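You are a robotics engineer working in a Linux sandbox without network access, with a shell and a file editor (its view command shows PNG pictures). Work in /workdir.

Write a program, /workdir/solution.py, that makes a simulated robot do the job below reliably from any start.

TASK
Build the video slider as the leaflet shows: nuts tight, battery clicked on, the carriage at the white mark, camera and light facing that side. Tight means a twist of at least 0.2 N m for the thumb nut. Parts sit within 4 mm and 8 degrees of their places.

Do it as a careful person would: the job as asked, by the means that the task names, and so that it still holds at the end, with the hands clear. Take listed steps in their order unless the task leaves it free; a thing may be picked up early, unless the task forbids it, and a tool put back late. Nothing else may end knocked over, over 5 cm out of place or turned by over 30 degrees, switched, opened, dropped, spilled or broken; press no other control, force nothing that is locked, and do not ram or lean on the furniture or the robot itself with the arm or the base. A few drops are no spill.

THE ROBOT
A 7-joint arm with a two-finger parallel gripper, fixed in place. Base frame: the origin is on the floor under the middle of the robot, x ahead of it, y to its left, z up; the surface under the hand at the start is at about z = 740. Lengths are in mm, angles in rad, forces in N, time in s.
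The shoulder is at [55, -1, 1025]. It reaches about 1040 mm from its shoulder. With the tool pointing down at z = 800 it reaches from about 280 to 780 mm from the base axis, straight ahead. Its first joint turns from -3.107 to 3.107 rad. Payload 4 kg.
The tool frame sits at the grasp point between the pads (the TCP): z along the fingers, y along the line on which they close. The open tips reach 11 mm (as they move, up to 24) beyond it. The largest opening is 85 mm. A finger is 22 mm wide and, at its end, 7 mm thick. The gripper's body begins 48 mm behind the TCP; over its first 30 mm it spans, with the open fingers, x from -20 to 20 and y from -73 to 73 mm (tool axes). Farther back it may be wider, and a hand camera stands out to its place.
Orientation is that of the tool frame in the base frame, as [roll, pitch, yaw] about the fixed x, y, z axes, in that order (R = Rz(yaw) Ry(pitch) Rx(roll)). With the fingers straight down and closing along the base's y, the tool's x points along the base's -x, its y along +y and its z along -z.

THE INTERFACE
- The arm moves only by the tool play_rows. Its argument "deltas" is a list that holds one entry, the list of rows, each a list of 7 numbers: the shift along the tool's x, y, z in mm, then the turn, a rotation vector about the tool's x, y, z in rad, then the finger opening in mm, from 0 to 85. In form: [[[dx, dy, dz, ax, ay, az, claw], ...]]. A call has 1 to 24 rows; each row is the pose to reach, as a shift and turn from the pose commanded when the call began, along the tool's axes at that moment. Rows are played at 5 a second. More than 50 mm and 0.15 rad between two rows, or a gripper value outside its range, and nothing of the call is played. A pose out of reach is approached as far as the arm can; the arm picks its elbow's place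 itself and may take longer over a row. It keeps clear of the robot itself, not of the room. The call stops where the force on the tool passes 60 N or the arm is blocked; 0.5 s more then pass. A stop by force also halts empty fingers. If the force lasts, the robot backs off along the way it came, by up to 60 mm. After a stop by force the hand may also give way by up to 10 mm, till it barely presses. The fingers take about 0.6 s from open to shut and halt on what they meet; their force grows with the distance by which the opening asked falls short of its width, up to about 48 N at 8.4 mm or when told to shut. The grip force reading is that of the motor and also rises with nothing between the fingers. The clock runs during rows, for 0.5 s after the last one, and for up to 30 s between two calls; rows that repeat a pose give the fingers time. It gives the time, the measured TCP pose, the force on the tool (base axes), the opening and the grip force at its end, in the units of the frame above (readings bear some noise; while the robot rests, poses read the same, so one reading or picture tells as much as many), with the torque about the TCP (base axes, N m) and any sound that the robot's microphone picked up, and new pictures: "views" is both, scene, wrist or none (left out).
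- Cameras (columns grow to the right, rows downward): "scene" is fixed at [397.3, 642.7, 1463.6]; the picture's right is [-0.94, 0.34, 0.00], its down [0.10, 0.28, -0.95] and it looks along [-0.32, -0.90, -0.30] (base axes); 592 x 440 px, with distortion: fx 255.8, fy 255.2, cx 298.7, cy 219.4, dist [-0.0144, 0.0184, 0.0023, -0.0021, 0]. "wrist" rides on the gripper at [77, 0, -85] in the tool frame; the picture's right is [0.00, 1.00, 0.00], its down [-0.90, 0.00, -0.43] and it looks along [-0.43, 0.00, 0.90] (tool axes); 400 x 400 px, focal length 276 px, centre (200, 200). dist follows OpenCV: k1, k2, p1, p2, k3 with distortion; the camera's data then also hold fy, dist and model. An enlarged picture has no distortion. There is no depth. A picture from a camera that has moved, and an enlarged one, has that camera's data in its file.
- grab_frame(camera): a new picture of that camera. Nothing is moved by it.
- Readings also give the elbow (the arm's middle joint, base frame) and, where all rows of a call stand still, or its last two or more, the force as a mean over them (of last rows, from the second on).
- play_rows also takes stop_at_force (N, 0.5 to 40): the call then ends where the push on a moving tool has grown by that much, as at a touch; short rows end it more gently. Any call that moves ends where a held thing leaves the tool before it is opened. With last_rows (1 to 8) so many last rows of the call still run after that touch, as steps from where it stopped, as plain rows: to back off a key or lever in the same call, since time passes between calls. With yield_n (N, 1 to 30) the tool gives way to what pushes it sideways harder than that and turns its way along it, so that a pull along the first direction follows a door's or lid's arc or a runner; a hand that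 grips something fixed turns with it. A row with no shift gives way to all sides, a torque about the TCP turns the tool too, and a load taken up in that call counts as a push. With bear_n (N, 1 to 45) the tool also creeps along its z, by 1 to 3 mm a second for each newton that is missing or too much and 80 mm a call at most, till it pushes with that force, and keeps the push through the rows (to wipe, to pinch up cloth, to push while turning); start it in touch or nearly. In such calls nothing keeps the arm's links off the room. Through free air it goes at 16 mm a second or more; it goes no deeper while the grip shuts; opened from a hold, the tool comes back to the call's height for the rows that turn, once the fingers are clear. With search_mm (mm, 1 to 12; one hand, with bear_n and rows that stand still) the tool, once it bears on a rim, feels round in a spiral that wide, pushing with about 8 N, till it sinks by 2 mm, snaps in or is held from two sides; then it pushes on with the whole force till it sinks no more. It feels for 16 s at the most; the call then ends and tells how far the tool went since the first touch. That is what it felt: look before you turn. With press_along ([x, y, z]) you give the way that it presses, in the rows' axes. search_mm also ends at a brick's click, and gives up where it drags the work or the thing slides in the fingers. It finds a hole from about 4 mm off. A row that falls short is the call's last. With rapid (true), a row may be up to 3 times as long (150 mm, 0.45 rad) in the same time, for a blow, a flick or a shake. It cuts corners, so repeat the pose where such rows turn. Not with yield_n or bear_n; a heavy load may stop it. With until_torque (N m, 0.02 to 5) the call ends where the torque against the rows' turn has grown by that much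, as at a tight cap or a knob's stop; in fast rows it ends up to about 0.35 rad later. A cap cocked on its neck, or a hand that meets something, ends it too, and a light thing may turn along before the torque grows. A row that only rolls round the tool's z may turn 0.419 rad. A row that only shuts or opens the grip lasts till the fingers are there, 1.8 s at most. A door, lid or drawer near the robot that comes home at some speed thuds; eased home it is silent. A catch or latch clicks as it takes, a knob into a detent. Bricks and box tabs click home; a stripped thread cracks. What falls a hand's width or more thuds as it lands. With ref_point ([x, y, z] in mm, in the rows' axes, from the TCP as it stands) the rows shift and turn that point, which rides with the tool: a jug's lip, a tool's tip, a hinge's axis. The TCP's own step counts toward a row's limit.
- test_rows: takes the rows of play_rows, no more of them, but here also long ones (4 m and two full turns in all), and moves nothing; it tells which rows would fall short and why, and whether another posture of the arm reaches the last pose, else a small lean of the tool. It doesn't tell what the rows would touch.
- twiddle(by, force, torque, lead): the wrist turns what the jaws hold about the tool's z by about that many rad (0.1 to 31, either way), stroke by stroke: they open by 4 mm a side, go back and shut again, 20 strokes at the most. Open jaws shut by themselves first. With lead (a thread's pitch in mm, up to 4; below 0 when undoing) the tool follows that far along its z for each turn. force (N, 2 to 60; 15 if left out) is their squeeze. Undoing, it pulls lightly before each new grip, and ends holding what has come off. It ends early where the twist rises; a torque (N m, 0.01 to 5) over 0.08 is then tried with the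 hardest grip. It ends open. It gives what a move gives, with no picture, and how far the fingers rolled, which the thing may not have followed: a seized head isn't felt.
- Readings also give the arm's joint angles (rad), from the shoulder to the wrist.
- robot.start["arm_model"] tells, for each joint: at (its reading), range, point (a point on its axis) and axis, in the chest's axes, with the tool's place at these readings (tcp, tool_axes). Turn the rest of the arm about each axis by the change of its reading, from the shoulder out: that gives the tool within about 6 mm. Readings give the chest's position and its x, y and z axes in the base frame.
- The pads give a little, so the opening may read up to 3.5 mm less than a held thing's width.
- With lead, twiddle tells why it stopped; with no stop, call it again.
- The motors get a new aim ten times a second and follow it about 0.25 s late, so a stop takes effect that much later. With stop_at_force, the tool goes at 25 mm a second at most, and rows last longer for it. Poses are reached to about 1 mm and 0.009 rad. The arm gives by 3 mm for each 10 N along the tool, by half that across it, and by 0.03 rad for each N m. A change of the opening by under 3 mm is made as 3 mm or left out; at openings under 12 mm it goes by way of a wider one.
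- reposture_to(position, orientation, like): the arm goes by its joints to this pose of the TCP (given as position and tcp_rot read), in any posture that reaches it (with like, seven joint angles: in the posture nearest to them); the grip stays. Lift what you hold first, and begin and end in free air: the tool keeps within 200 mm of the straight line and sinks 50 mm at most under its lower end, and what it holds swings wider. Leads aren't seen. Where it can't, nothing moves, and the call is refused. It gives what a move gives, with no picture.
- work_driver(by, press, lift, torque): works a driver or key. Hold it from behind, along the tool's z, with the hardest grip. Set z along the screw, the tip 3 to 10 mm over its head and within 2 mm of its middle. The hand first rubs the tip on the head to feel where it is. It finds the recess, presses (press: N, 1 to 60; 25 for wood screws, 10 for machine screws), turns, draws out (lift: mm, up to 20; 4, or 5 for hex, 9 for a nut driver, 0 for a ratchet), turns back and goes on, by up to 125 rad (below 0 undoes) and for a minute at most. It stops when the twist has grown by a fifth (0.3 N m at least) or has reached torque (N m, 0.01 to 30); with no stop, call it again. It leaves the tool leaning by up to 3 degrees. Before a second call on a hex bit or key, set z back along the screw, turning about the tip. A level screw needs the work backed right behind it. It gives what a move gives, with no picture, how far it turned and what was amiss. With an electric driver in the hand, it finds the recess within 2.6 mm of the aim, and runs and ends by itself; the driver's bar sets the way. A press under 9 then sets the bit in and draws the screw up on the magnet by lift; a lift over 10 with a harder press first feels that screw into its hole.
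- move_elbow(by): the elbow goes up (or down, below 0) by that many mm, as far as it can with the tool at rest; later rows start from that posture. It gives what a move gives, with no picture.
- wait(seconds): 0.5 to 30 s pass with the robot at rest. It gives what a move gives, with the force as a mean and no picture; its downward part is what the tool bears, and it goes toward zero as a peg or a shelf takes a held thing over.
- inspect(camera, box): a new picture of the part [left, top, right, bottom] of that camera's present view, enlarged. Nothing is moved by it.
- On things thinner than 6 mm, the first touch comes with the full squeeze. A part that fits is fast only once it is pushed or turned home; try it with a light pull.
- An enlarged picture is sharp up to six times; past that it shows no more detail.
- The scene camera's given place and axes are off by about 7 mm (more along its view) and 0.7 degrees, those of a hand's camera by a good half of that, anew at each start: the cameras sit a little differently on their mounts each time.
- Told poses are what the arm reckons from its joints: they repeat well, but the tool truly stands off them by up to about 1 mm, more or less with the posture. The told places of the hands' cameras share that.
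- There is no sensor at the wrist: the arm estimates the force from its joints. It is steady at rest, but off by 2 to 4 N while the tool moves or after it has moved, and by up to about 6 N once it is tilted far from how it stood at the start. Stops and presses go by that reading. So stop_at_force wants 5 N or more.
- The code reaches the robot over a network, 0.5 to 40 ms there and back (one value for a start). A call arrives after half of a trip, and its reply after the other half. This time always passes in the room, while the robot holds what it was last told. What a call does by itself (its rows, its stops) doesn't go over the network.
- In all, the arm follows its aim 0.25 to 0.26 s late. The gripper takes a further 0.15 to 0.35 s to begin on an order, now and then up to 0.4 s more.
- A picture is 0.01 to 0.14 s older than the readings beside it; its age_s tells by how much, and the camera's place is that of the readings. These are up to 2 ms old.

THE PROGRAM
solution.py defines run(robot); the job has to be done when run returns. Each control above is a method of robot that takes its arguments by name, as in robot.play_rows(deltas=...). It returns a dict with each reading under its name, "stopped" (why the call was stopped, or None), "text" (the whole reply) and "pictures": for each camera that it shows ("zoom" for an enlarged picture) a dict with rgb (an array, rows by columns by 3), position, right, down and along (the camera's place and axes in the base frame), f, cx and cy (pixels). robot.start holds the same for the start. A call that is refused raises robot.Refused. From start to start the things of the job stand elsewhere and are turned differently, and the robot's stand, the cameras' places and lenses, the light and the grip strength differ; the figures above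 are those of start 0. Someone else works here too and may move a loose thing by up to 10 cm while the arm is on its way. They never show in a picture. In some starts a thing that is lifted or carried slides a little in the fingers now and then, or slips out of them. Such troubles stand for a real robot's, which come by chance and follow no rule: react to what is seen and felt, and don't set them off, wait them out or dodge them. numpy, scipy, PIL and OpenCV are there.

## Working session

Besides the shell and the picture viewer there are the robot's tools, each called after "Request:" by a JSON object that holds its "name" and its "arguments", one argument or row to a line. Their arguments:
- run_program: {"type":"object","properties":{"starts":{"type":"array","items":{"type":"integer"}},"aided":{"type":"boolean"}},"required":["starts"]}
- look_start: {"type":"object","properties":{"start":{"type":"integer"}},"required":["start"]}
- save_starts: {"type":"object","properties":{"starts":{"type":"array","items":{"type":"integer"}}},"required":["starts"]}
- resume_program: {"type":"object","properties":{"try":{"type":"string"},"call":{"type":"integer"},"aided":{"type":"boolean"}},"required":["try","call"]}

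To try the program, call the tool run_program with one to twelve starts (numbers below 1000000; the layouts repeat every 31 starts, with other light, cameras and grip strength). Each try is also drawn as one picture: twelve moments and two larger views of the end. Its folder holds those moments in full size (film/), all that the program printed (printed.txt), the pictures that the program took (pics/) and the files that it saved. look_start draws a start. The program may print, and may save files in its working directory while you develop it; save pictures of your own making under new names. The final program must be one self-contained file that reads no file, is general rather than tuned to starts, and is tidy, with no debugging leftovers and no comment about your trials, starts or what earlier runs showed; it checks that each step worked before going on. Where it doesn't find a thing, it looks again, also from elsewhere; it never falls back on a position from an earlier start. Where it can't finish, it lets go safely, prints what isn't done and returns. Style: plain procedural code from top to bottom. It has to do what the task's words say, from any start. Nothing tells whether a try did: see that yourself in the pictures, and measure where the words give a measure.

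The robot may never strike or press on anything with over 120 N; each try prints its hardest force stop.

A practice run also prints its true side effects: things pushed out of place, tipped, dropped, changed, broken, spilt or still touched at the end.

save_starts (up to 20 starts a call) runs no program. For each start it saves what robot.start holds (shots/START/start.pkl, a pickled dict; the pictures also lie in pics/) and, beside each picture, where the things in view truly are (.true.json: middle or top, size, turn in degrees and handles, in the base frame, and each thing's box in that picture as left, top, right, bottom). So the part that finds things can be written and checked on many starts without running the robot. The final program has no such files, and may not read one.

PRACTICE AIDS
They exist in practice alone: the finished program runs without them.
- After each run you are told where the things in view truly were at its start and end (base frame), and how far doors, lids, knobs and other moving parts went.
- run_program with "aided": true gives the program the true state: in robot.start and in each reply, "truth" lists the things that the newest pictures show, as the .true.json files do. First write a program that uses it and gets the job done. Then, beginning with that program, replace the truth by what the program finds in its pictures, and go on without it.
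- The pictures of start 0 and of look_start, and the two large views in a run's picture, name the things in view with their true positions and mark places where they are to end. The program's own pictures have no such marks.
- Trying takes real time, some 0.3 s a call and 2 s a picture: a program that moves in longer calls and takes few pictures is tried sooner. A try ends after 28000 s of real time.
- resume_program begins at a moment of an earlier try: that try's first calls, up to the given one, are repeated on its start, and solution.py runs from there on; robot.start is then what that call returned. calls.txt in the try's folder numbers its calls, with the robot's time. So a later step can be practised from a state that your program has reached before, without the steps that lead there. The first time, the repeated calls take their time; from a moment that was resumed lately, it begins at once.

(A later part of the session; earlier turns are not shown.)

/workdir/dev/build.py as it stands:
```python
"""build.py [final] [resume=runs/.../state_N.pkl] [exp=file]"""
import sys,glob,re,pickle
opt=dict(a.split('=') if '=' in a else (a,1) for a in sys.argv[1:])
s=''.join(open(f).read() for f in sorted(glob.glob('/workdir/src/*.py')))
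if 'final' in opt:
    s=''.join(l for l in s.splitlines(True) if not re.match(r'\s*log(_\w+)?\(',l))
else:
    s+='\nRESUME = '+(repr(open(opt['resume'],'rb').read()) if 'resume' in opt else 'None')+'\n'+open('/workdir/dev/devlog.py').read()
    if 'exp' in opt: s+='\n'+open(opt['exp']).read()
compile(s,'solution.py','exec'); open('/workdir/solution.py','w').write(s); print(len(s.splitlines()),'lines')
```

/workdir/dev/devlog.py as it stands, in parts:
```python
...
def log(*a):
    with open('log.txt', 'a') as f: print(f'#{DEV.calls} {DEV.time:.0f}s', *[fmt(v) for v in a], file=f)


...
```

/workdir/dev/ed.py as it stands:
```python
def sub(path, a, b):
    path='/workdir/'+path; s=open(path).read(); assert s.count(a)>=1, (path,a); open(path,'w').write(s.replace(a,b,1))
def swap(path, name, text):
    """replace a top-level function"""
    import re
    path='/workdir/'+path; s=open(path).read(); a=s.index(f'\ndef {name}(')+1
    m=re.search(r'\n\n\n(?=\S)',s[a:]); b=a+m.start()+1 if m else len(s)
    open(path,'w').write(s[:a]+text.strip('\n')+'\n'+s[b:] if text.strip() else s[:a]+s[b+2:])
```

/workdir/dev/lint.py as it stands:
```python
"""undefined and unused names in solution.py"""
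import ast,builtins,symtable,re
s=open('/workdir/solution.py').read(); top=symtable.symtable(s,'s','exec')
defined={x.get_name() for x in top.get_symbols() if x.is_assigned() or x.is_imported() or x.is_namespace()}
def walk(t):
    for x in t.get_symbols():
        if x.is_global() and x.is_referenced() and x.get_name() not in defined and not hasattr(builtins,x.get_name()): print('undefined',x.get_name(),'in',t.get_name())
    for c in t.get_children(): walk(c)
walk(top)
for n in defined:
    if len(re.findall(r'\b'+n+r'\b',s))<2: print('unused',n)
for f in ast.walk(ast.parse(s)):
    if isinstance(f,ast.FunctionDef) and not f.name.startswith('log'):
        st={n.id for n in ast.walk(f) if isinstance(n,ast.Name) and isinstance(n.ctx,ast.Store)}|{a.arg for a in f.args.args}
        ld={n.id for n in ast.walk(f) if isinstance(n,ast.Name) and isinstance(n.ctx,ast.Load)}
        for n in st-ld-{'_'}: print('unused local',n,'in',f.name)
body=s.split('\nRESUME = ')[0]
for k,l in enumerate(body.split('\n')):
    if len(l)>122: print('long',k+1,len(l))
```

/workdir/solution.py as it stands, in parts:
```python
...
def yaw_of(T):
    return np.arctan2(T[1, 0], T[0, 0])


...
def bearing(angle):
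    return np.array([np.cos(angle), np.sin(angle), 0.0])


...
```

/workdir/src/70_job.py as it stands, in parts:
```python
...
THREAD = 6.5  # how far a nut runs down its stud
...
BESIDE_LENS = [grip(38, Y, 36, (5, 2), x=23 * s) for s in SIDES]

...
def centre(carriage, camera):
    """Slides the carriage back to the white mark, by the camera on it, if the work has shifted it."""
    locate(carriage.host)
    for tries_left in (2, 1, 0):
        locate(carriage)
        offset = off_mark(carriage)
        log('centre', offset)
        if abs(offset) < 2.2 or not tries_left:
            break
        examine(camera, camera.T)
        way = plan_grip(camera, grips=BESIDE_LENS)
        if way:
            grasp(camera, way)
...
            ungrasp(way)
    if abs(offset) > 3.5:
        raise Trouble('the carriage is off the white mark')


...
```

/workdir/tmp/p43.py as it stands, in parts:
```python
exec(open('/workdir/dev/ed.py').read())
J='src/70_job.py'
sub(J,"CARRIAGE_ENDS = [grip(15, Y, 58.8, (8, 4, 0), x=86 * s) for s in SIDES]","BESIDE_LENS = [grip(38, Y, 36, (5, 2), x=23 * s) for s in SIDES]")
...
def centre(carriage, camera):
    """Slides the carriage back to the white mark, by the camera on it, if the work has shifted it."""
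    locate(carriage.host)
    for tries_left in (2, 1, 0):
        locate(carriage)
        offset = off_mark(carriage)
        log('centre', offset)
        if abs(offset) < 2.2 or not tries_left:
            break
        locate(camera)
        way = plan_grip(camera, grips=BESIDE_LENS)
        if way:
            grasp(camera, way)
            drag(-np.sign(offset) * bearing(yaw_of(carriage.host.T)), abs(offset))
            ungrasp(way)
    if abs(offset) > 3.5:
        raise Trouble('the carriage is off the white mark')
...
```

Request:
{"name": "run_program", "arguments": {
  "starts": [352,345,342]
}}

```text
start 352: the program ran to its end; ended at 2112 s after 896 calls; force stops 0; side effects: none; picture: runs/045_start352/film.png
truly, at the start (base frame, mm): slider base middle [491.0, -436.0, 770.0], turned -135.0 degrees; rod saddle middle [500.0, -145.0, 750.0], turned 156.0 degrees; slider rod middle [312.0, -299.0, 759.0], turned -135.0 degrees; rod clamp middle [591.0, -200.0, 748.0], turned -148.0 degrees; rod saddle middle [490.0, -304.0, 750.0], turned 86.0 degrees; slider rod middle [346.0, -333.0, 759.0], turned -135.0 degrees; rod clamp middle [597.0, -109.0, 748.0], turned 27.0 degrees; carriage middle [371.0, -413.0, 753.0], turned -136.0 degrees; bubble level middle [604.0, -486.0, 748.0], turned 73.0 degrees; camera riser middle [521.0, -58.0, 756.0], turned -96.0 degrees; mini camera middle [308.0, -643.0, 764.0], turned -110.0 degrees; accessory post middle [189.0, -502.0, 780.0], turned -143.0 degrees; accessory post middle [137.0, -541.0, 780.0], turned -143.0 degrees; memory drive middle [344.0, -730.0, 766.0], turned 32.0 degrees; microphone middle [59.0, -570.0, 770.0], turned -180.0 degrees; windscreen middle [407.0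, -753.0, 761.0], turned -153.0 degrees
truly, at the end (base frame, mm): slider base middle [491.0, -435.0, 770.0], turned -135.0 degrees; rod saddle middle [605.0, -323.0, 762.0], turned 45.0 degrees; slider rod middle [479.0, -422.0, 772.0], turned -135.0 degrees; rod clamp middle [604.0, -323.0, 780.0], turned -137.0 degrees; rod saddle middle [377.0, -548.0, 762.0], turned 44.0 degrees; slider rod middle [503.0, -449.0, 772.0], turned -135.0 degrees; rod clamp middle [378.0, -547.0, 780.0], turned 43.0 degrees; carriage middle [492.0, -435.0, 787.0], turned -135.0 degrees; bubble level middle [526.0, -401.0, 803.0], turned 2.0 degrees; camera riser middle [492.0, -435.0, 808.0], turned -135.0 degrees; mini camera middle [487.0, -430.0, 840.0], turned -133.0 degrees; accessory post middle [549.0, -378.0, 819.0], turned 135.0 degrees; accessory post middle [435.0, -492.0, 819.0], turned 45.0 degrees; memory drive middle [459.0, -467.0, 810.0], turned 45.0 degrees; microphone middle [549.0, -378.0, 868.0], turned 135.0 degrees; windscreen middle [549.0, -379.0, 889.0], turned -125.0 degrees
Trouble: the clamp is no longer where it was.
first []
True
True
True
undone []

start 345: the program ran to its end; ended at 2402 s after 1020 calls; force stops 0; side effects: none; picture: runs/045_start345/film.png
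truly, at the start (base frame, mm): slider base middle [544.0, -493.0, 770.0], turned -132.0 degrees; rod saddle middle [557.0, -320.0, 750.0], turned -121.0 degrees; slider rod middle [381.0, -237.0, 747.0], turned -136.0 degrees; rod clamp middle [591.0, -244.0, 748.0], turned 39.0 degrees; rod saddle middle [562.0, -134.0, 750.0], turned -44.0 degrees; slider rod middle [382.0, -343.0, 759.0], turned -136.0 degrees; rod clamp middle [689.0, -314.0, 748.0], turned -141.0 degrees; carriage middle [448.0, -416.0, 753.0], turned -148.0 degrees; bubble level middle [607.0, -188.0, 748.0], turned -161.0 degrees; camera riser middle [691.0, -190.0, 756.0], turned -50.0 degrees; mini camera middle [325.0, -684.0, 764.0], turned -142.0 degrees; accessory post middle [181.0, -574.0, 780.0], turned -140.0 degrees; accessory post middle [131.0, -616.0, 780.0], turned -140.0 degrees; memory drive middle [188.0, -716.0, 766.0], turned -58.0 degrees; microphone middle [386.0, -705.0, 770.0], turned 132.0 degrees; windscreen middle [352.0, -784.0, 761.0], turned -167.0 degrees
truly, at the end (base frame, mm): slider base middle [538.0, -487.0, 770.0], turned -135.0 degrees; rod saddle middle [650.0, -374.0, 762.0], turned 45.0 degrees; slider rod middle [525.0, -474.0, 772.0], turned 45.0 degrees; rod clamp middle [426.0, -600.0, 780.0], turned 44.0 degrees; slider rod middle [550.0, -500.0, 772.0], turned -135.0 degrees; rod clamp middle [650.0, -374.0, 780.0], turned -137.0 degrees; carriage middle [540.0, -486.0, 787.0], turned -135.0 degrees; bubble level middle [574.0, -451.0, 803.0], turned 30.0 degrees; camera riser middle [539.0, -485.0, 808.0], turned -135.0 degrees; mini camera middle [535.0, -480.0, 840.0], turned -137.0 degrees; accessory post middle [597.0, -429.0,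 819.0], turned -135.0 degrees; memory drive middle [507.0, -519.0, 810.0], turned -135.0 degrees; microphone middle [597.0, -429.0, 868.0], turned 135.0 degrees; windscreen middle [597.0, -429.0, 889.0], turned -150.0 degrees; cube light middle [480.0, -540.0, 860.0], turned -135.0 degrees; colour filter middle [472.0, -532.0, 870.0], turned -135.0 degrees
Trouble: a move was stopped (stopped in row 9: the held thing left the tool; the commanded pose is now the measured one).
first []
True
True
True
undone []

start 342: the program ran to its end; ended at 2265 s after 927 calls; force stops 0; side effects: none; picture: runs/045_start342/film.png
truly, at the start (base frame, mm): slider base middle [451.0, 414.0, 770.0], turned 133.0 degrees; rod saddle middle [205.0, 437.0, 750.0], turned 29.0 degrees; slider rod middle [268.0, 234.0, 759.0], turned -45.0 degrees; rod clamp middle [163.0, 511.0, 748.0], turned 131.0 degrees; rod saddle middle [106.0, 397.0, 750.0], turned -91.0 degrees; slider rod middle [302.0, 268.0, 759.0], turned -45.0 degrees; rod clamp middle [290.0, 603.0, 748.0], turned -142.0 degrees; carriage middle [404.0, 287.0, 753.0], turned -37.0 degrees; bubble level middle [411.0, 664.0, 748.0], turned -105.0 degrees; camera riser middle [307.0, 441.0, 756.0], turned -54.0 degrees; mini camera middle [607.0, 203.0, 764.0], turned 163.0 degrees; accessory post middle [543.0, 80.0, 780.0], turned -54.0 degrees; accessory post middle [582.0, 27.0, 780.0], turned -54.0 degrees; memory drive middle [623.0, -18.0, 766.0], turned 151.0 degrees; microphone middle [761.0, 191.0, 770.0], turned -135.0 degrees; windscreen middle [727.0, 112.0, 761.0], turned -81.0 degrees
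truly, at the end (base frame, mm): slider base middle [451.0, 414.0, 770.0], turned 133.0 degrees; rod saddle middle [559.0, 297.0, 762.0], turned -47.0 degrees; slider rod middle [464.0, 425.0, 772.0], turned -47.0 degrees; rod clamp middle [559.0, 297.0, 780.0], turned 132.0 degrees; rod saddle middle [342.0, 531.0, 762.0], turned 133.0 degrees; slider rod middle [437.0, 402.0, 772.0], turned -47.0 degrees; rod clamp middle [343.0, 530.0, 780.0], turned -49.0 degrees; carriage middle [452.0, 412.0, 787.0], turned 133.0 degrees; bubble level middle [485.0, 377.0, 803.0], turned -41.0 degrees; camera riser middle [452.0, 413.0, 808.0], turned -137.0 degrees; mini camera middle [457.0, 417.0, 840.0], turned 133.0 degrees; accessory post middle [507.0, 354.0, 819.0], turned -137.0 degrees; accessory post middle [397.0, 471.0, 819.0], turned -47.0 degrees; memory drive middle [420.0, 447.0, 810.0], turned -47.0 degrees; microphone middle [507.0, 354.0, 868.0], turned -138.0 degrees; windscreen middle [506.0, 354.0, 889.0], turned 178.0 degrees
first []
True
True
True
undone []
```

```bash
cd /workdir && python3 dev/build.py final; for d in runs/045_*; do echo $d; sed -n '/===== centre/,$p' $d/log.txt | grep "shoved\|centre\|grip\|stock\|TROUBLE\|SOUND\|SHORT\|STOP\|CRASH\|examine camera" | cut -c1-110; done
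```

```text
2223 lines
runs/045_start342
#734 1844s ===== centre real 1560 cpu 140
#749 1886s centre 0.78
#753 1896s grip camera opening 36.40 width 36
#765 1917s ----- shoved 49 (1.00 -1.20 0.00)
#778 1950s centre 48.79
#783 1963s fit138 examine camera q 0.90 [417.3 450.4 816.3] 2 
#788 1975s grip camera opening 36.00 width 36
#803 2001s centre 3.04
#807 2011s fit140 examine camera q 0.88 [448.9 415.7 816.1] 2 
#811 2020s grip camera opening 36.00 width 36
#821 2036s centre 0.46
#825 2046s grip camera opening 36.00 width 36
#832 2055s ----- shoved -5 (2.00 -0.20 -0.90)
#847 2099s centre -3.51
#851 2106s fit144 examine camera q 0.88 [454 410.8 816.3] 2 
#855 2116s grip camera opening 36.00 width 36
#865 2131s centre -2.07
#869 2142s grip camera opening 36.00 width 36
#881 2160s ----- shoved -30 (1.20 -1.90 -1.30)
#894 2190s centre -30.39
#898 2198s fit148 examine camera q 0.87 [472.2 391.4 816.1] 2 
#902 2209s grip camera opening 36.00 width 36
#916 2233s centre -2.11
#925 2253s stock level 1.55 0.97 0.97
#925 2253s stock drive 1.67 0.93 0.81
#925 2253s stock battery 3.82 0.98 0.97
#925 2253s stock filter 1.27 0.79 0.92
#925 2253s stock windscreen 2.31 0.98 1.00
runs/045_start345
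#822 1997s ===== centre real 1720 cpu 182
#835 2028s centre -1.69
#840 2041s grip camera opening 36.00 width 36
#852 2061s ----- shoved 49 (-1.10 -2.30 -0.60)
#866 2092s centre 46.34
#870 2101s fit149 examine camera q 0.88 [505.8 -519.7 816.5] 2 
#875 2113s grip camera opening 36.00 width 36
#890 2139s centre 2.48
#894 2147s fit151 examine camera q 0.89 [537.2 -487.7 816.7] 2 
#898 2158s grip camera opening 36.00 width 36
#909 2174s centre 1.36
#913 2185s grip camera opening 36.00 width 36
#923 2198s ----- shoved -5 (0.90 -1.00 -0.60)
#937 2233s centre -3.44
#941 2240s fit155 examine camera q 0.89 [541.7 -483.2 816.6] 2 
#946 2252s grip camera opening 36.00 width 36
#956 2268s centre -1.28
#960 2278s grip camera opening 36.00 width 36
#972 2296s ----- shoved -30 (-1.70 -0.80 1.20)
#986 2332s centre -30.20
#990 2338s fit159 examine camera q 0.90 [559.8 -464.1 816.6] 2 
#995 2350s grip camera opening 36.00 width 36
#1009 2373s centre -2.05
#1018 2391s stock level 1.64 0.98 0.99
#1018 2391s stock drive 1.46 0.90 0.98
#1018 2391s stock battery 3.84 0.72 0.99
#1018 2391s stock filter 1.32 0.77 0.87
#1018 2391s stock windscreen 2.51 0.96 1.00
runs/045_start352
#739 1771s ===== centre real 1499 cpu 151
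#752 1804s centre -0.52
#756 1813s grip camera opening 36.00 width 36
#769 1834s ----- shoved 49 (-2.30 -1.60 0.00)
#782 1867s centre 47.55
#786 1876s fit138 examine camera q 0.88 [457 -469.6 816.3] 2 
#791 1889s grip camera opening 36.00 width 36
#807 1917s centre 2.17
#812 1930s grip camera opening 36.50 width 36
#819 1939s ----- shoved -5 (-1.30 -1.90 -0.80)
#833 1977s centre -1.53
#837 1986s grip camera opening 36.00 width 36
#848 2003s ----- shoved -30 (0.30 -3.10 -0.40)
#862 2041s centre -30.16
#866 2048s fit144 examine camera q 0.89 [512.7 -413.8 816.3] 2 
#870 2058s grip camera opening 36.00 width 36
#885 2082s centre -1.55
#894 2101s stock level 1.52 0.90 0.54
#894 2101s stock drive 1.52 0.82 0.92
#894 2101s stock battery 3.81 0.97 0.97
#894 2101s stock filter 1.12 0.69 0.80
#894 2101s stock windscreen 2.38 0.98 1.00
```

```bash
cd /workdir && cat > tmp/p44.py <<'EOF'
exec(open('/workdir/dev/ed.py').read())
J='src/70_job.py'
if 'BACKLASH' not in open('/workdir/'+J).read():
    sub(J,"BESIDE_LENS =","BACKLASH = 1.5  # how far the camera moves before the carriage follows\nBESIDE_LENS =")
    sub(J,"bearing(yaw_of(carriage.host.T)), abs(offset))","bearing(yaw_of(carriage.host.T)), abs(offset) + BACKLASH)")
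EOF
python3 tmp/p44.py; python3 dev/build.py final && python3 dev/lint.py; grep -c "log(\|log_\|pickle\|open(" solution.py; diff tmp/solution_039.py solution.py
```

```text
2224 lines
0
229a230
> RUNWAY = 55  # how far the carriage can slide from the mark
1202a1204,1212
> def riders(part):
>     """All that is built onto a part."""
>     return [t for other in state.things if other.host is part for t in (other, *riders(other))]
> 
> 
> def on_carriage(part):
>     return bool(part.host) and part.host.name != 'base'
> 
> 
1205,1207c1215,1216
<     for other in state.things:
<         if other.host is part:
<             shift(other, T @ inv(part.T) @ other.T)
---
>     for other in riders(part):
>         other.T = T @ inv(part.T) @ other.T
1210a1220,1230
> def off_mark(carriage):
>     return (inv(carriage.host.T) @ carriage.T)[0, 3]
> 
> 
> def follow(carriage, pictures):
>     """Notes where along the rods the pictures show the carriage with all that is on it."""
>     shifts = np.outer(np.arange(-RUNWAY, RUNWAY + 1) - off_mark(carriage), carriage.host.T[:3, 0])
>     scores = sum(scan(t.body, [t.T], shifts, pictures, 1.5)[0] for t in [carriage] + riders(carriage))
>     shift(carriage, moved(carriage.T, shifts[scores.argmax()]))
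> 
> 
1257c1277
<     others, guess = blockers_of(part, state.held), righted(part.kind, guess)
---
>     guess = righted(part.kind, guess)
1258a1279,1282
>     if part.name == 'carriage' and part.host:
>         follow(part, pictures)
>         guess = part.T
>     others = blockers_of(part, state.held)
1267,1268c1291,1292
<     if part.name == 'base' and part.T is not None:
<         T = max((T @ S for S in spins(2)), key=lambda U: U[:3, 0] @ part.T[:3, 0])
---
>     if part.host or part.name == 'base' and part.T is not None:
>         T = min((T @ S for S in (part.alike if part.host else spins(2))), key=lambda U: norm(turn_of(inv(part.T) @ U)))
1292a1317,1320
>         if part.name == 'carriage' and part.host:
>             follow(part, pictures)
>             yield part.T
>             return
1305a1334,1336
>     """Finds a part, and gives close pictures of it. If it rides on the carriage, that is found first."""
>     if on_carriage(part):
>         locate(state.built['carriage'])
1604c1635,1636
<     refit(part)
---
>     if not part.host:
>         refit(part)
1915c1947,1948
< CARRIAGE_ENDS = [grip(15, Y, 58.8, (8, 4, 0), x=86 * s) for s in SIDES]
---
> BACKLASH = 1.5  # how far the camera moves before the carriage follows
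> BESIDE_LENS = [grip(38, Y, 36, (5, 2), x=23 * s) for s in SIDES]
2003,2007c2036,2041
<     """Moves what the fingers grip in small steps, until the readings show that it has gone that far."""
<     start = state.tool
<     for _ in range(int(length) + 8):
<         stopped = glide(moved(state.aim, direction), 8, 2, stop_at_force=20)['stopped']
<         if stopped or (state.tool - start)[:3, 3] @ direction > length - 0.7:
---
>     """Moves what the fingers grip in ever smaller steps, until the readings show that it has gone that far."""
>     start, rest = state.tool, length
>     for _ in range(20):
>         stopped = glide(moved(state.aim, max(rest / 3, 1) * direction), 12, 2, stop_at_force=20)['stopped']
>         rest = length - (state.tool - start)[:3, 3] @ direction
>         if stopped or rest < 0.7:
2011,2012c2045,2046
< def centre(carriage):
<     """Slides the carriage back to the white mark, by one of its ends, if the work on it has shifted it."""
---
> def centre(carriage, camera):
>     """Slides the carriage back to the white mark, by the camera on it, if the work has shifted it."""
2016,2018c2050,2051
<         offset = (inv(carriage.host.T) @ carriage.T)[0, 3]
<         way = plan_grip(carriage, grips=CARRIAGE_ENDS) if abs(offset) > 1.8 and tries_left else None
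<         if not way:
---
>         offset = off_mark(carriage)
>         if abs(offset) < 2.2 or not tries_left:
2020,2022c2053,2058
<         grasp(carriage, way)
<         drag(-np.sign(offset) * bearing(yaw_of(carriage.T)), abs(offset))
<         ungrasp(way)
---
>         examine(camera, camera.T)
>         way = plan_grip(camera, grips=BESIDE_LENS)
>         if way:
>             grasp(camera, way)
>             drag(-np.sign(offset) * bearing(yaw_of(carriage.host.T)), abs(offset) + BACKLASH)
>             ungrasp(way)
2113c2149
<     """After trouble: puts down what the hand still holds, or notes where it fell."""
---
>     """After trouble: puts down what the hand still holds, or notes where it fell and where the carriage is now."""
2123a2160,2173
>         if 'carriage' in state.built:
>             locate(state.built['carriage'])
> 
> 
> def take_stock(carriage):
>     """Strikes off the list of what is built all that a falling part has knocked off the carriage."""
>     pictures = locate(carriage) + close_views(carriage, carriage.T, turn=TURN / 4)
>     for title, part in list(state.built.items()):
>         if on_carriage(part) and not riders(part):
>             others = blockers_of(part)
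>             T = fit_around(part.body, part.T, pictures, (1, 1, 1, 0.01, 0.01, 0.02), others)
>             found = support(part.body, T, pictures, others)
>             if found.shown > 0.6 and min(found.edges, found.colours) < 0.3 and not in_seat(part, part.seat):
>                 del state.built[title]
2142c2192
<     vars(state).update(robot=robot, lens=start['pictures']['wrist'], mount=NOMINAL_MOUNT, camera_gaps=[],
---
>     vars(state).update(robot=robot, lens=start['pictures']['wrist'], mount=NOMINAL_MOUNT, camera_gaps=[], attempt=0,
2148a2199,2202
> def steps_left():
>     return [title for title in STEPS if title not in state.built]
> 
> 
2152c2206
<         return list(STEPS)
---
>         return steps_left()
2154,2157c2208,2211
<     for number, (title, job) in enumerate(STEPS.items()):
<         part = min((t for t in named(job.name) if t.host is None), key=lambda t: t.T is None)
<         if not insist(build_in, part, job):
<             return list(STEPS)[number:]
---
>     for title in steps_left():
>         part = min((t for t in named(STEPS[title].name) if t.host is None), key=lambda t: t.T is None)
>         if not insist(build_in, part, STEPS[title]):
>             return steps_left()
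2159c2213,2217
<     return [] if insist(centre, state.built['carriage'], tries=2) else ['carriage at the white mark']
---
>     carriage = state.built['carriage']
>     centred = insist(centre, carriage, state.built['camera'], tries=4)
>     if any(part.fell for part in riders(carriage)):
>         insist(take_stock, carriage, tries=2)
>     return steps_left() + ([] if centred else ['carriage at the white mark'])
```

Request:
{"name": "run_program", "arguments": {
  "starts": [403,407,414,419,426,440,453,461,477,495]
}}

```text
start 403: the program ran to its end; ended at 1993 s after 794 calls; force stops 0; side effects: none; picture: runs/046_start403/film.png
truly, at the start (base frame, mm): slider base middle [486.0, -421.0, 770.0], turned -137.0 degrees; rod saddle middle [578.0, -96.0, 750.0], turned -48.0 degrees; slider rod middle [291.0, -274.0, 759.0], turned -135.0 degrees; rod clamp middle [513.0, -232.0, 748.0], turned -38.0 degrees; rod saddle middle [488.0, -115.0, 750.0], turned 146.0 degrees; slider rod middle [324.0, -308.0, 759.0], turned -135.0 degrees; rod clamp middle [621.0, -131.0, 748.0], turned 147.0 degrees; carriage middle [415.0, -349.0, 753.0], turned -140.0 degrees; bubble level middle [598.0, -416.0, 748.0], turned 23.0 degrees; camera riser middle [719.0, -299.0, 756.0], turned -44.0 degrees; mini camera middle [294.0, -661.0, 764.0], turned -38.0 degrees; accessory post middle [150.0, -516.0, 780.0], turned -115.0 degrees; accessory post middle [123.0, -575.0, 780.0], turned -115.0 degrees; memory drive middle [402.0, -637.0, 766.0], turned 178.0 degrees; microphone middle [558.0, -503.0, 770.0], turned 178.0 degrees; windscreen middle [377.0, -769.0, 761.0], turned -9.0 degrees
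truly, at the end (base frame, mm): slider base middle [486.0, -421.0, 770.0], turned -137.0 degrees; rod saddle middle [602.0, -312.0, 762.0], turned -137.0 degrees; slider rod middle [474.0, -408.0, 772.0], turned 43.0 degrees; rod clamp middle [371.0, -530.0, 780.0], turned -139.0 degrees; rod saddle middle [370.0, -530.0, 762.0], turned -137.0 degrees; slider rod middle [499.0, -434.0, 772.0], turned -137.0 degrees; rod clamp middle [602.0, -312.0, 780.0], turned 41.0 degrees; carriage middle [487.0, -421.0, 787.0], turned -137.0 degrees; bubble level middle [523.0, -388.0, 803.0], turned 28.0 degrees; camera riser middle [488.0, -421.0, 808.0], turned -137.0 degrees; mini camera middle [484.0, -416.0, 840.0], turned -137.0 degrees; accessory post middle [429.0, -475.0, 819.0], turned -48.0 degrees; accessory post middle [546.0, -366.0, 819.0], turned -137.0 degrees; memory drive middle [454.0, -452.0, 810.0], turned -137.0 degrees; microphone middle [546.0, -366.0, 868.0], turned 133.0 degrees; windscreen middle [546.0, -366.0, 889.0], turned 24.0 degrees
Trouble: a move was stopped (stopped in row 5: the held thing left the tool; the commanded pose is now the measured one).
The slider is built.

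start 407: the program ran to its end; ended at 1922 s after 776 calls; force stops 0; side effects: none; picture: runs/046_start407/film.png
truly, at the start (base frame, mm): slider base middle [544.0, -493.0, 770.0], turned -132.0 degrees; rod saddle middle [557.0, -320.0, 750.0], turned -121.0 degrees; slider rod middle [381.0, -237.0, 747.0], turned -136.0 degrees; rod clamp middle [591.0, -244.0, 748.0], turned 39.0 degrees; rod saddle middle [562.0, -134.0, 750.0], turned -44.0 degrees; slider rod middle [382.0, -343.0, 759.0], turned -136.0 degrees; rod clamp middle [689.0, -314.0, 748.0], turned -141.0 degrees; carriage middle [448.0, -416.0, 753.0], turned -148.0 degrees; bubble level middle [607.0, -188.0, 748.0], turned -161.0 degrees; camera riser middle [691.0, -190.0, 756.0], turned -50.0 degrees; mini camera middle [325.0, -684.0, 764.0], turned -142.0 degrees; accessory post middle [181.0, -574.0, 780.0], turned -140.0 degrees; accessory post middle [131.0, -616.0, 780.0], turned -140.0 degrees; memory drive middle [188.0, -716.0, 766.0], turned -58.0 degrees; microphone middle [386.0, -705.0, 770.0], turned 132.0 degrees; windscreen middle [352.0, -784.0, 761.0], turned -167.0 degrees
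truly, at the end (base frame, mm): slider base middle [538.0, -486.0, 770.0], turned -134.0 degrees; rod saddle middle [650.0, -372.0, 762.0], turned -134.0 degrees; slider rod middle [551.0, -499.0, 772.0], turned 46.0 degrees; rod clamp middle [650.0, -372.0, 780.0], turned -136.0 degrees; rod saddle middle [427.0, -599.0, 762.0], turned 46.0 degrees; slider rod middle [526.0, -473.0, 772.0], turned 46.0 degrees; rod clamp middle [427.0, -599.0, 780.0], turned 43.0 degrees; carriage middle [539.0, -486.0, 787.0], turned -134.0 degrees; mini camera middle [535.0, -482.0, 840.0], turned -134.0 degrees; accessory post middle [595.0, -429.0, 819.0], turned -134.0 degrees; accessory post middle [483.0, -543.0, 819.0], turned -134.0 degrees; microphone middle [595.0, -429.0, 868.0], turned 136.0 degrees; windscreen middle [596.0, -430.0, 889.0], turned -142.0 degrees; cube light middle [480.0, -540.0, 860.0], turned -134.0 degrees; colour filter middle [472.0, -532.0, 870.0], turned 45.0 degrees; thumb nut middle [427.0, -599.0, 796.0], turned 158.0 degrees
The slider is built.

start 414: the program ran to its end; ended at 1931 s after 777 calls; force stops 0; side effects: none; picture: runs/046_start414/film.png
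truly, at the start (base frame, mm): slider base middle [491.0, -436.0, 770.0], turned -135.0 degrees; rod saddle middle [500.0, -145.0, 750.0], turned 156.0 degrees; slider rod middle [312.0, -300.0, 759.0], turned -135.0 degrees; rod clamp middle [591.0, -200.0, 748.0], turned -148.0 degrees; rod saddle middle [490.0, -304.0, 750.0], turned 86.0 degrees; slider rod middle [346.0, -333.0, 759.0], turned -135.0 degrees; rod clamp middle [597.0, -110.0, 748.0], turned 27.0 degrees; carriage middle [371.0, -413.0, 753.0], turned -136.0 degrees; bubble level middle [604.0, -487.0, 748.0], turned 73.0 degrees; camera riser middle [521.0, -58.0, 756.0], turned -96.0 degrees; mini camera middle [308.0, -643.0, 764.0], turned -110.0 degrees; accessory post middle [188.0, -502.0, 780.0], turned -143.0 degrees; accessory post middle [137.0, -541.0, 780.0], turned -143.0 degrees; memory drive middle [343.0, -730.0, 766.0], turned 32.0 degrees; microphone middle [59.0, -570.0, 770.0], turned -180.0 degrees; windscreen middle [407.0, -753.0, 761.0], turned -153.0 degrees
truly, at the end (base frame, mm): slider base middle [491.0, -436.0, 770.0], turned -136.0 degrees; rod saddle middle [378.0, -548.0, 762.0], turned 44.0 degrees; slider rod middle [480.0, -423.0, 772.0], turned -136.0 degrees; rod clamp middle [378.0, -548.0, 780.0], turned -137.0 degrees; rod saddle middle [606.0, -325.0, 762.0], turned -136.0 degrees; slider rod middle [505.0, -449.0, 772.0], turned -136.0 degrees; rod clamp middle [605.0, -325.0, 780.0], turned -137.0 degrees; carriage middle [493.0, -436.0, 787.0], turned -136.0 degrees; bubble level middle [527.0, -402.0, 803.0], turned -35.0 degrees; camera riser middle [493.0, -436.0, 808.0], turned 44.0 degrees; mini camera middle [489.0, -431.0, 840.0],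 turned -136.0 degrees; accessory post middle [436.0, -492.0, 819.0], turned -136.0 degrees; accessory post middle [550.0, -380.0, 819.0], turned -46.0 degrees; memory drive middle [460.0, -468.0, 810.0], turned 44.0 degrees; microphone middle [550.0, -380.0, 868.0], turned 134.0 degrees; windscreen middle [550.0, -380.0, 889.0], turned -115.0 degrees
Trouble: a move was stopped (stopped in row 5: the held thing left the tool; the commanded pose is now the measured one).
The slider is built.

start 419: the program ran to its end; ended at 1892 s after 777 calls; force stops 0; side effects: none; picture: runs/046_start419/film.png
truly, at the start (base frame, mm): slider base middle [507.0, -492.0, 770.0], turned -143.0 degrees; rod saddle middle [556.0, -255.0, 750.0], turned -151.0 degrees; slider rod middle [347.0, -306.0, 759.0], turned -135.0 degrees; rod clamp middle [652.0, -279.0, 748.0], turned 98.0 degrees; rod saddle middle [546.0, -96.0, 750.0], turned 168.0 degrees; slider rod middle [381.0, -339.0, 759.0], turned -135.0 degrees; rod clamp middle [565.0, -187.0, 748.0], turned 38.0 degrees; carriage middle [440.0, -387.0, 753.0], turned -131.0 degrees; bubble level middle [608.0, -111.0, 748.0], turned -127.0 degrees; camera riser middle [692.0, -348.0, 756.0], turned -147.0 degrees; mini camera middle [352.0, -694.0, 764.0], turned -133.0 degrees; accessory post middle [181.0, -573.0, 780.0], turned -149.0 degrees; accessory post middle [125.0, -606.0, 780.0], turned -149.0 degrees; memory drive middle [199.0, -472.0, 766.0], turned -125.0 degrees; microphone middle [358.0, -789.0, 770.0], turned 61.0 degrees; windscreen middle [331.0, -515.0, 761.0], turned -39.0 degrees
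truly, at the end (base frame, mm): slider base middle [507.0, -492.0, 770.0], turned -143.0 degrees; rod saddle middle [633.0, -395.0, 762.0], turned 37.0 degrees; slider rod middle [496.0, -478.0, 772.0], turned -143.0 degrees; rod clamp middle [633.0, -395.0, 780.0], turned 36.0 degrees; rod saddle middle [380.0, -589.0, 762.0], turned -143.0 degrees; slider rod middle [517.0, -507.0, 772.0], turned 37.0 degrees; rod clamp middle [381.0, -589.0, 780.0], turned -144.0 degrees; carriage middle [508.0, -492.0, 787.0], turned -143.0 degrees; bubble level middle [546.0, -464.0, 803.0], turned -129.0 degrees; mini camera middle [504.0, -488.0, 840.0], turned -143.0 degrees; accessory post middle [571.0, -444.0, 819.0], turned -53.0 degrees; accessory post middle [444.0, -541.0, 819.0], turned 37.0 degrees; memory drive middle [471.0, -521.0, 810.0], turned -144.0 degrees; microphone middle [572.0, -444.0, 868.0], turned 128.0 degrees; windscreen middle [571.0, -444.0, 889.0], turned 25.0 degrees; cube light middle [442.0, -538.0, 860.0], turned -143.0 degrees
The slider is built.

start 426: the program ran to its end; ended at 1987 s after 784 calls; force stops 0; side effects: none; picture: runs/046_start426/film.png
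truly, at the start (base frame, mm): slider base middle [448.0, -392.0, 770.0], turned -135.0 degrees; rod saddle middle [570.0, -122.0, 750.0], turned -171.0 degrees; slider rod middle [294.0, -193.0, 759.0], turned -135.0 degrees; rod clamp middle [573.0, -400.0, 748.0], turned -87.0 degrees; rod saddle middle [478.0, -144.0, 750.0], turned 131.0 degrees; slider rod middle [327.0, -228.0, 759.0], turned -135.0 degrees; rod clamp middle [598.0, -47.0, 748.0], turned 25.0 degrees; carriage middle [401.0, -281.0, 753.0], turned -134.0 degrees; bubble level middle [546.0, 32.0, 748.0], turned -90.0 degrees; camera riser middle [636.0, -206.0, 756.0], turned -172.0 degrees; mini camera middle [275.0, -564.0, 764.0], turned 93.0 degrees; accessory post middle [185.0, -406.0, 780.0], turned -127.0 degrees; accessory post middle [146.0, -458.0, 780.0], turned -127.0 degrees; memory drive middle [106.0, -563.0, 766.0], turned -168.0 degrees; microphone middle [219.0, -638.0, 770.0], turned -124.0 degrees; windscreen middle [499.0, -484.0, 761.0], turned -65.0 degrees
truly, at the end (base frame, mm): slider base middle [448.0, -392.0, 770.0], turned -135.0 degrees; rod saddle middle [562.0, -280.0, 762.0], turned 45.0 degrees; slider rod middle [461.0, -406.0, 772.0], turned 45.0 degrees; rod clamp middle [336.0, -505.0, 780.0], turned 43.0 degrees; rod saddle middle [335.0, -505.0, 762.0], turned -135.0 degrees; slider rod middle [436.0, -380.0, 772.0], turned 45.0 degrees; rod clamp middle [561.0, -281.0, 780.0], turned -138.0 degrees; carriage middle [449.0, -393.0, 787.0], turned -135.0 degrees; bubble level middle [483.0, -359.0, 803.0], turned -89.0 degrees; camera riser middle [449.0, -393.0, 808.0], turned -45.0 degrees; mini camera middle [445.0, -389.0, 840.0], turned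 -136.0 degrees; accessory post middle [507.0, -336.0, 819.0], turned -45.0 degrees; accessory post middle [393.0, -449.0, 819.0], turned -45.0 degrees; memory drive middle [417.0, -425.0, 810.0], turned -135.0 degrees; microphone middle [507.0, -336.0, 868.0], turned 45.0 degrees; windscreen middle [507.0, -337.0, 889.0], turned -86.0 degrees
Trouble: the battery is no longer where it was.
The slider is built.

start 440: the program ran to its end; ended at 1886 s after 749 calls; force stops 0; side effects: none; picture: runs/046_start440/film.png
truly, at the start (base frame, mm): slider base middle [378.0, -488.0, 770.0], turned -134.0 degrees; rod saddle middle [488.0, -220.0, 750.0], turned -89.0 degrees; slider rod middle [270.0, -249.0, 759.0], turned -134.0 degrees; rod clamp middle [432.0, -285.0, 748.0], turned 93.0 degrees; rod saddle middle [465.0, -87.0, 750.0], turned -66.0 degrees; slider rod middle [297.0, -330.0, 747.0], turned -135.0 degrees; rod clamp middle [586.0, -307.0, 748.0], turned 150.0 degrees; carriage middle [306.0, -411.0, 753.0], turned -131.0 degrees; bubble level middle [675.0, -497.0, 748.0], turned 61.0 degrees; camera riser middle [414.0, -48.0, 756.0], turned 131.0 degrees; mini camera middle [167.0, -655.0, 764.0], turned -160.0 degrees; accessory post middle [107.0, -473.0, 780.0], turned -137.0 degrees; accessory post middle [60.0, -517.0, 780.0], turned -137.0 degrees; memory drive middle [11.0, -620.0, 766.0], turned -119.0 degrees; microphone middle [309.0, -716.0, 770.0], turned 0.0 degrees; windscreen middle [-5.0, -734.0, 761.0], turned 62.0 degrees
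truly, at the end (base frame, mm): slider base middle [379.0, -488.0, 770.0], turned -134.0 degrees; rod saddle middle [269.0, -604.0, 762.0], turned -134.0 degrees; slider rod middle [392.0, -501.0, 772.0], turned -134.0 degrees; rod clamp middle [269.0, -603.0, 780.0], turned 45.0 degrees; rod saddle middle [489.0, -373.0, 762.0], turned 46.0 degrees; slider rod middle [367.0, -475.0, 772.0], turned 46.0 degrees; rod clamp middle [489.0, -374.0, 780.0], turned -136.0 degrees; carriage middle [379.0, -489.0, 787.0], turned -134.0 degrees; bubble level middle [413.0, -455.0, 803.0], turned -126.0 degrees; camera riser middle [380.0, -489.0, 808.0], turned -134.0 degrees; mini camera middle [376.0, -485.0, 840.0], turned -134.0 degrees; accessory post middle [324.0, -547.0, 819.0], turned -44.0 degrees; accessory post middle [435.0, -431.0, 819.0], turned -134.0 degrees; memory drive middle [348.0, -522.0, 810.0], turned 46.0 degrees; microphone middle [435.0, -431.0, 868.0], turned 46.0 degrees; windscreen middle [435.0, -432.0, 889.0], turned 116.0 degrees
The slider is built.

start 453: the program ran to its end; ended at 1909 s after 758 calls; force stops 0; side effects: none; picture: runs/046_start453/film.png
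truly, at the start (base frame, mm): slider base middle [500.0, -407.0, 770.0], turned -139.0 degrees; rod saddle middle [487.0, -109.0, 750.0], turned 115.0 degrees; slider rod middle [286.0, -285.0, 759.0], turned -137.0 degrees; rod clamp middle [516.0, -177.0, 748.0], turned -98.0 degrees; rod saddle middle [528.0, -25.0, 750.0], turned -172.0 degrees; slider rod middle [318.0, -320.0, 759.0], turned -137.0 degrees; rod clamp middle [641.0, -194.0, 748.0], turned -156.0 degrees; carriage middle [402.0, -366.0, 753.0], turned -135.0 degrees; bubble level middle [582.0, -107.0, 748.0], turned -124.0 degrees; camera riser middle [678.0, -360.0, 756.0], turned 70.0 degrees; mini camera middle [357.0, -629.0, 764.0], turned -54.0 degrees; accessory post middle [158.0, -508.0, 780.0], turned -132.0 degrees; accessory post middle [114.0, -556.0, 780.0], turned -132.0 degrees; memory drive middle [120.0, -674.0, 766.0], turned 73.0 degrees; microphone middle [232.0, -666.0, 770.0], turned 144.0 degrees; windscreen middle [340.0, -773.0, 761.0], turned -119.0 degrees
truly, at the end (base frame, mm): slider base middle [500.0, -406.0, 770.0], turned -139.0 degrees; rod saddle middle [620.0, -302.0, 762.0], turned 41.0 degrees; slider rod middle [512.0, -421.0, 772.0], turned 41.0 degrees; rod clamp middle [620.0, -303.0, 780.0], turned 40.0 degrees; rod saddle middle [381.0, -511.0, 762.0], turned 41.0 degrees; slider rod middle [489.0, -393.0, 772.0], turned -139.0 degrees; rod clamp middle [381.0, -511.0, 780.0], turned 39.0 degrees; carriage middle [501.0, -407.0, 787.0], turned -139.0 degrees; bubble level middle [537.0, -375.0, 803.0], turned 66.0 degrees; camera riser middle [501.0, -407.0, 808.0], turned -49.0 degrees; mini camera middle [497.0, -402.0, 840.0], turned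 -139.0 degrees; accessory post middle [561.0, -354.0, 819.0], turned -49.0 degrees; accessory post middle [440.0, -460.0, 819.0], turned -139.0 degrees; memory drive middle [467.0, -437.0, 810.0], turned 41.0 degrees; microphone middle [561.0, -355.0, 868.0], turned 41.0 degrees; windscreen middle [561.0, -355.0, 889.0], turned -87.0 degrees
The slider is built.

start 461: the program ran to its end; ended at 1994 s after 797 calls; force stops 0; side effects: none; picture: runs/046_start461/film.png
truly, at the start (base frame, mm): slider base middle [544.0, -368.0, 770.0], turned -135.0 degrees; rod saddle middle [694.0, -106.0, 750.0], turned 62.0 degrees; slider rod middle [381.0, -192.0, 759.0], turned -131.0 degrees; rod clamp middle [891.0, -297.0, 748.0], turned 84.0 degrees; rod saddle middle [589.0, -93.0, 750.0], turned 148.0 degrees; slider rod middle [530.0, -480.0, 747.0], turned 47.0 degrees; rod clamp middle [637.0, 4.0, 748.0], turned 56.0 degrees; carriage middle [480.0, -287.0, 753.0], turned -132.0 degrees; bubble level middle [710.0, -321.0, 748.0], turned 31.0 degrees; camera riser middle [652.0, -157.0, 756.0], turned 115.0 degrees; mini camera middle [365.0, -395.0, 764.0], turned 111.0 degrees; accessory post middle [257.0, -401.0, 780.0], turned -124.0 degrees; accessory post middle [220.0, -455.0, 780.0], turned -124.0 degrees; memory drive middle [350.0, -553.0, 766.0], turned -84.0 degrees; microphone middle [159.0, -570.0, 770.0], turned -24.0 degrees; windscreen middle [104.0, -471.0, 761.0], turned 179.0 degrees
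truly, at the end (base frame, mm): slider base middle [544.0, -368.0, 770.0], turned -135.0 degrees; rod saddle middle [432.0, -481.0, 762.0], turned 45.0 degrees; slider rod middle [558.0, -381.0, 772.0], turned 45.0 degrees; rod clamp middle [658.0, -256.0, 780.0], turned 44.0 degrees; rod saddle middle [657.0, -255.0, 762.0], turned 45.0 degrees; slider rod middle [532.0, -356.0, 772.0], turned 45.0 degrees; rod clamp middle [432.0, -481.0, 780.0], turned 44.0 degrees; carriage middle [545.0, -369.0, 787.0], turned -135.0 degrees; bubble level middle [579.0, -335.0, 803.0], turned -36.0 degrees; camera riser middle [545.0, -369.0, 808.0], turned 45.0 degrees; mini camera middle [541.0, -365.0, 840.0], turned -135.0 degrees; accessory post middle [602.0, -312.0, 819.0], turned 135.0 degrees; accessory post middle [489.0, -426.0, 819.0], turned 45.0 degrees; memory drive middle [513.0, -401.0, 810.0], turned -135.0 degrees; microphone middle [602.0, -312.0, 868.0], turned 46.0 degrees; windscreen middle [602.0, -312.0, 889.0], turned -131.0 degrees
The slider is built.

start 477: the program ran to its end; ended at 2021 s after 841 calls; force stops 0; side effects: none; picture: runs/046_start477/film.png
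truly, at the start (base frame, mm): slider base middle [509.0, -332.0, 770.0], turned -135.0 degrees; rod saddle middle [513.0, -158.0, 750.0], turned 173.0 degrees; slider rod middle [323.0, -170.0, 759.0], turned -131.0 degrees; rod clamp middle [834.0, -224.0, 748.0], turned -84.0 degrees; rod saddle middle [612.0, -109.0, 750.0], turned 158.0 degrees; slider rod middle [360.0, -201.0, 759.0], turned -131.0 degrees; rod clamp middle [538.0, 27.0, 748.0], turned -165.0 degrees; carriage middle [406.0, -296.0, 753.0], turned -142.0 degrees; bubble level middle [605.0, -38.0, 748.0], turned 111.0 degrees; camera riser middle [724.0, -259.0, 756.0], turned 58.0 degrees; mini camera middle [322.0, -516.0, 764.0], turned -138.0 degrees; accessory post middle [189.0, -418.0, 780.0], turned -133.0 degrees; accessory post middle [145.0, -465.0, 780.0], turned -133.0 degrees; memory drive middle [225.0, -672.0, 766.0], turned 123.0 degrees; microphone middle [515.0, -454.0, 770.0], turned -34.0 degrees; windscreen middle [346.0, -656.0, 761.0], turned -78.0 degrees
truly, at the end (base frame, mm): slider base middle [509.0, -332.0, 770.0], turned -135.0 degrees; rod saddle middle [398.0, -444.0, 762.0], turned -135.0 degrees; slider rod middle [523.0, -345.0, 772.0], turned 45.0 degrees; rod clamp middle [622.0, -220.0, 780.0], turned -136.0 degrees; rod saddle middle [622.0, -220.0, 762.0], turned -135.0 degrees; slider rod middle [498.0, -319.0, 772.0], turned -135.0 degrees; rod clamp middle [398.0, -445.0, 780.0], turned -136.0 degrees; carriage middle [510.0, -333.0, 787.0], turned -135.0 degrees; bubble level middle [545.0, -298.0, 803.0], turned -109.0 degrees; camera riser middle [511.0, -333.0, 808.0], turned -45.0 degrees; mini camera middle [507.0, -328.0, 840.0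], turned -135.0 degrees; accessory post middle [567.0, -276.0, 819.0], turned 136.0 degrees; accessory post middle [454.0, -389.0, 819.0], turned -135.0 degrees; memory drive middle [478.0, -365.0, 810.0], turned -135.0 degrees; microphone middle [567.0, -276.0, 868.0], turned -44.0 degrees; windscreen middle [567.0, -277.0, 889.0], turned 8.0 degrees
Trouble: the saddle is no longer where it was.
The slider is built.

start 495: the program ran to its end; ended at 1890 s after 759 calls; force stops 0; side effects: none; picture: runs/046_start495/film.png
truly, at the start (base frame, mm): slider base middle [501.0, -470.0, 770.0], turned -133.0 degrees; rod saddle middle [722.0, -257.0, 750.0], turned 46.0 degrees; slider rod middle [374.0, -281.0, 759.0], turned -135.0 degrees; rod clamp middle [618.0, -493.0, 748.0], turned 115.0 degrees; rod saddle middle [617.0, -138.0, 750.0], turned -42.0 degrees; slider rod middle [408.0, -315.0, 759.0], turned -135.0 degrees; rod clamp middle [632.0, -259.0, 748.0], turned -171.0 degrees; carriage middle [416.0, -401.0, 753.0], turned -136.0 degrees; bubble level middle [672.0, -316.0, 748.0], turned 95.0 degrees; camera riser middle [534.0, -266.0, 756.0], turned -53.0 degrees; mini camera middle [324.0, -661.0, 764.0], turned -151.0 degrees; accessory post middle [225.0, -501.0, 780.0], turned -130.0 degrees; accessory post middle [183.0, -551.0, 780.0], turned -130.0 degrees; memory drive middle [155.0, -706.0, 766.0], turned -57.0 degrees; microphone middle [554.0, -529.0, 770.0], turned -66.0 degrees; windscreen middle [307.0, -519.0, 761.0], turned 156.0 degrees
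truly, at the end (base frame, mm): slider base middle [501.0, -470.0, 770.0], turned -133.0 degrees; rod saddle middle [610.0, -353.0, 762.0], turned 47.0 degrees; slider rod middle [514.0, -483.0, 772.0], turned -133.0 degrees; rod clamp middle [610.0, -354.0, 780.0], turned -134.0 degrees; rod saddle middle [393.0, -587.0, 762.0], turned -133.0 degrees; slider rod middle [489.0, -458.0, 772.0], turned 47.0 degrees; rod clamp middle [393.0, -587.0, 780.0], turned -134.0 degrees; carriage middle [503.0, -470.0, 787.0], turned -133.0 degrees; bubble level middle [535.0, -435.0, 803.0], turned 47.0 degrees; camera riser middle [503.0, -470.0, 808.0], turned -43.0 degrees; mini camera middle [498.0, -466.0, 840.0], turned -133.0 degrees; accessory post middle [448.0, -529.0, 819.0], turned -133.0 degrees; accessory post middle [557.0, -412.0, 819.0], turned 138.0 degrees; memory drive middle [472.0, -504.0, 810.0], turned 47.0 degrees; microphone middle [557.0, -412.0, 868.0], turned -42.0 degrees; windscreen middle [557.0, -412.0, 889.0], turned 57.0 degrees
The slider is built.
```

```bash
cd /workdir && ls -la solution.py && wc -l solution.py && python3 dev/lint.py; ls runs | tail -12; ls runs/046_start403; for d in runs/046_start*; do echo "== $d"; tail -n 5 $d/printed.txt; done; grep -n "open(\|pickle\|truth\|imwrite\|np.load\|np.save" solution.py
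```

```text
-rw-r--r-- 1 agent agent 103872 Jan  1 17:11 solution.py
2224 solution.py
045_start345
045_start352
046_start403
046_start407
046_start414
046_start419
046_start426
046_start440
046_start453
046_start461
046_start477
046_start495
calls.txt
film
film.png
pics
printed.txt
solution.py
== runs/046_start403
Trouble: a move was stopped (stopped in row 5: the held thing left the tool; the commanded pose is now the measured one).
The slider is built.
== runs/046_start407
The slider is built.
== runs/046_start414
Trouble: a move was stopped (stopped in row 5: the held thing left the tool; the commanded pose is now the measured one).
The slider is built.
== runs/046_start419
The slider is built.
== runs/046_start426
Trouble: the battery is no longer where it was.
The slider is built.
== runs/046_start440
The slider is built.
== runs/046_start453
The slider is built.
== runs/046_start461
The slider is built.
== runs/046_start477
Trouble: the saddle is no longer where it was.
The slider is built.
== runs/046_start495
The slider is built.
```

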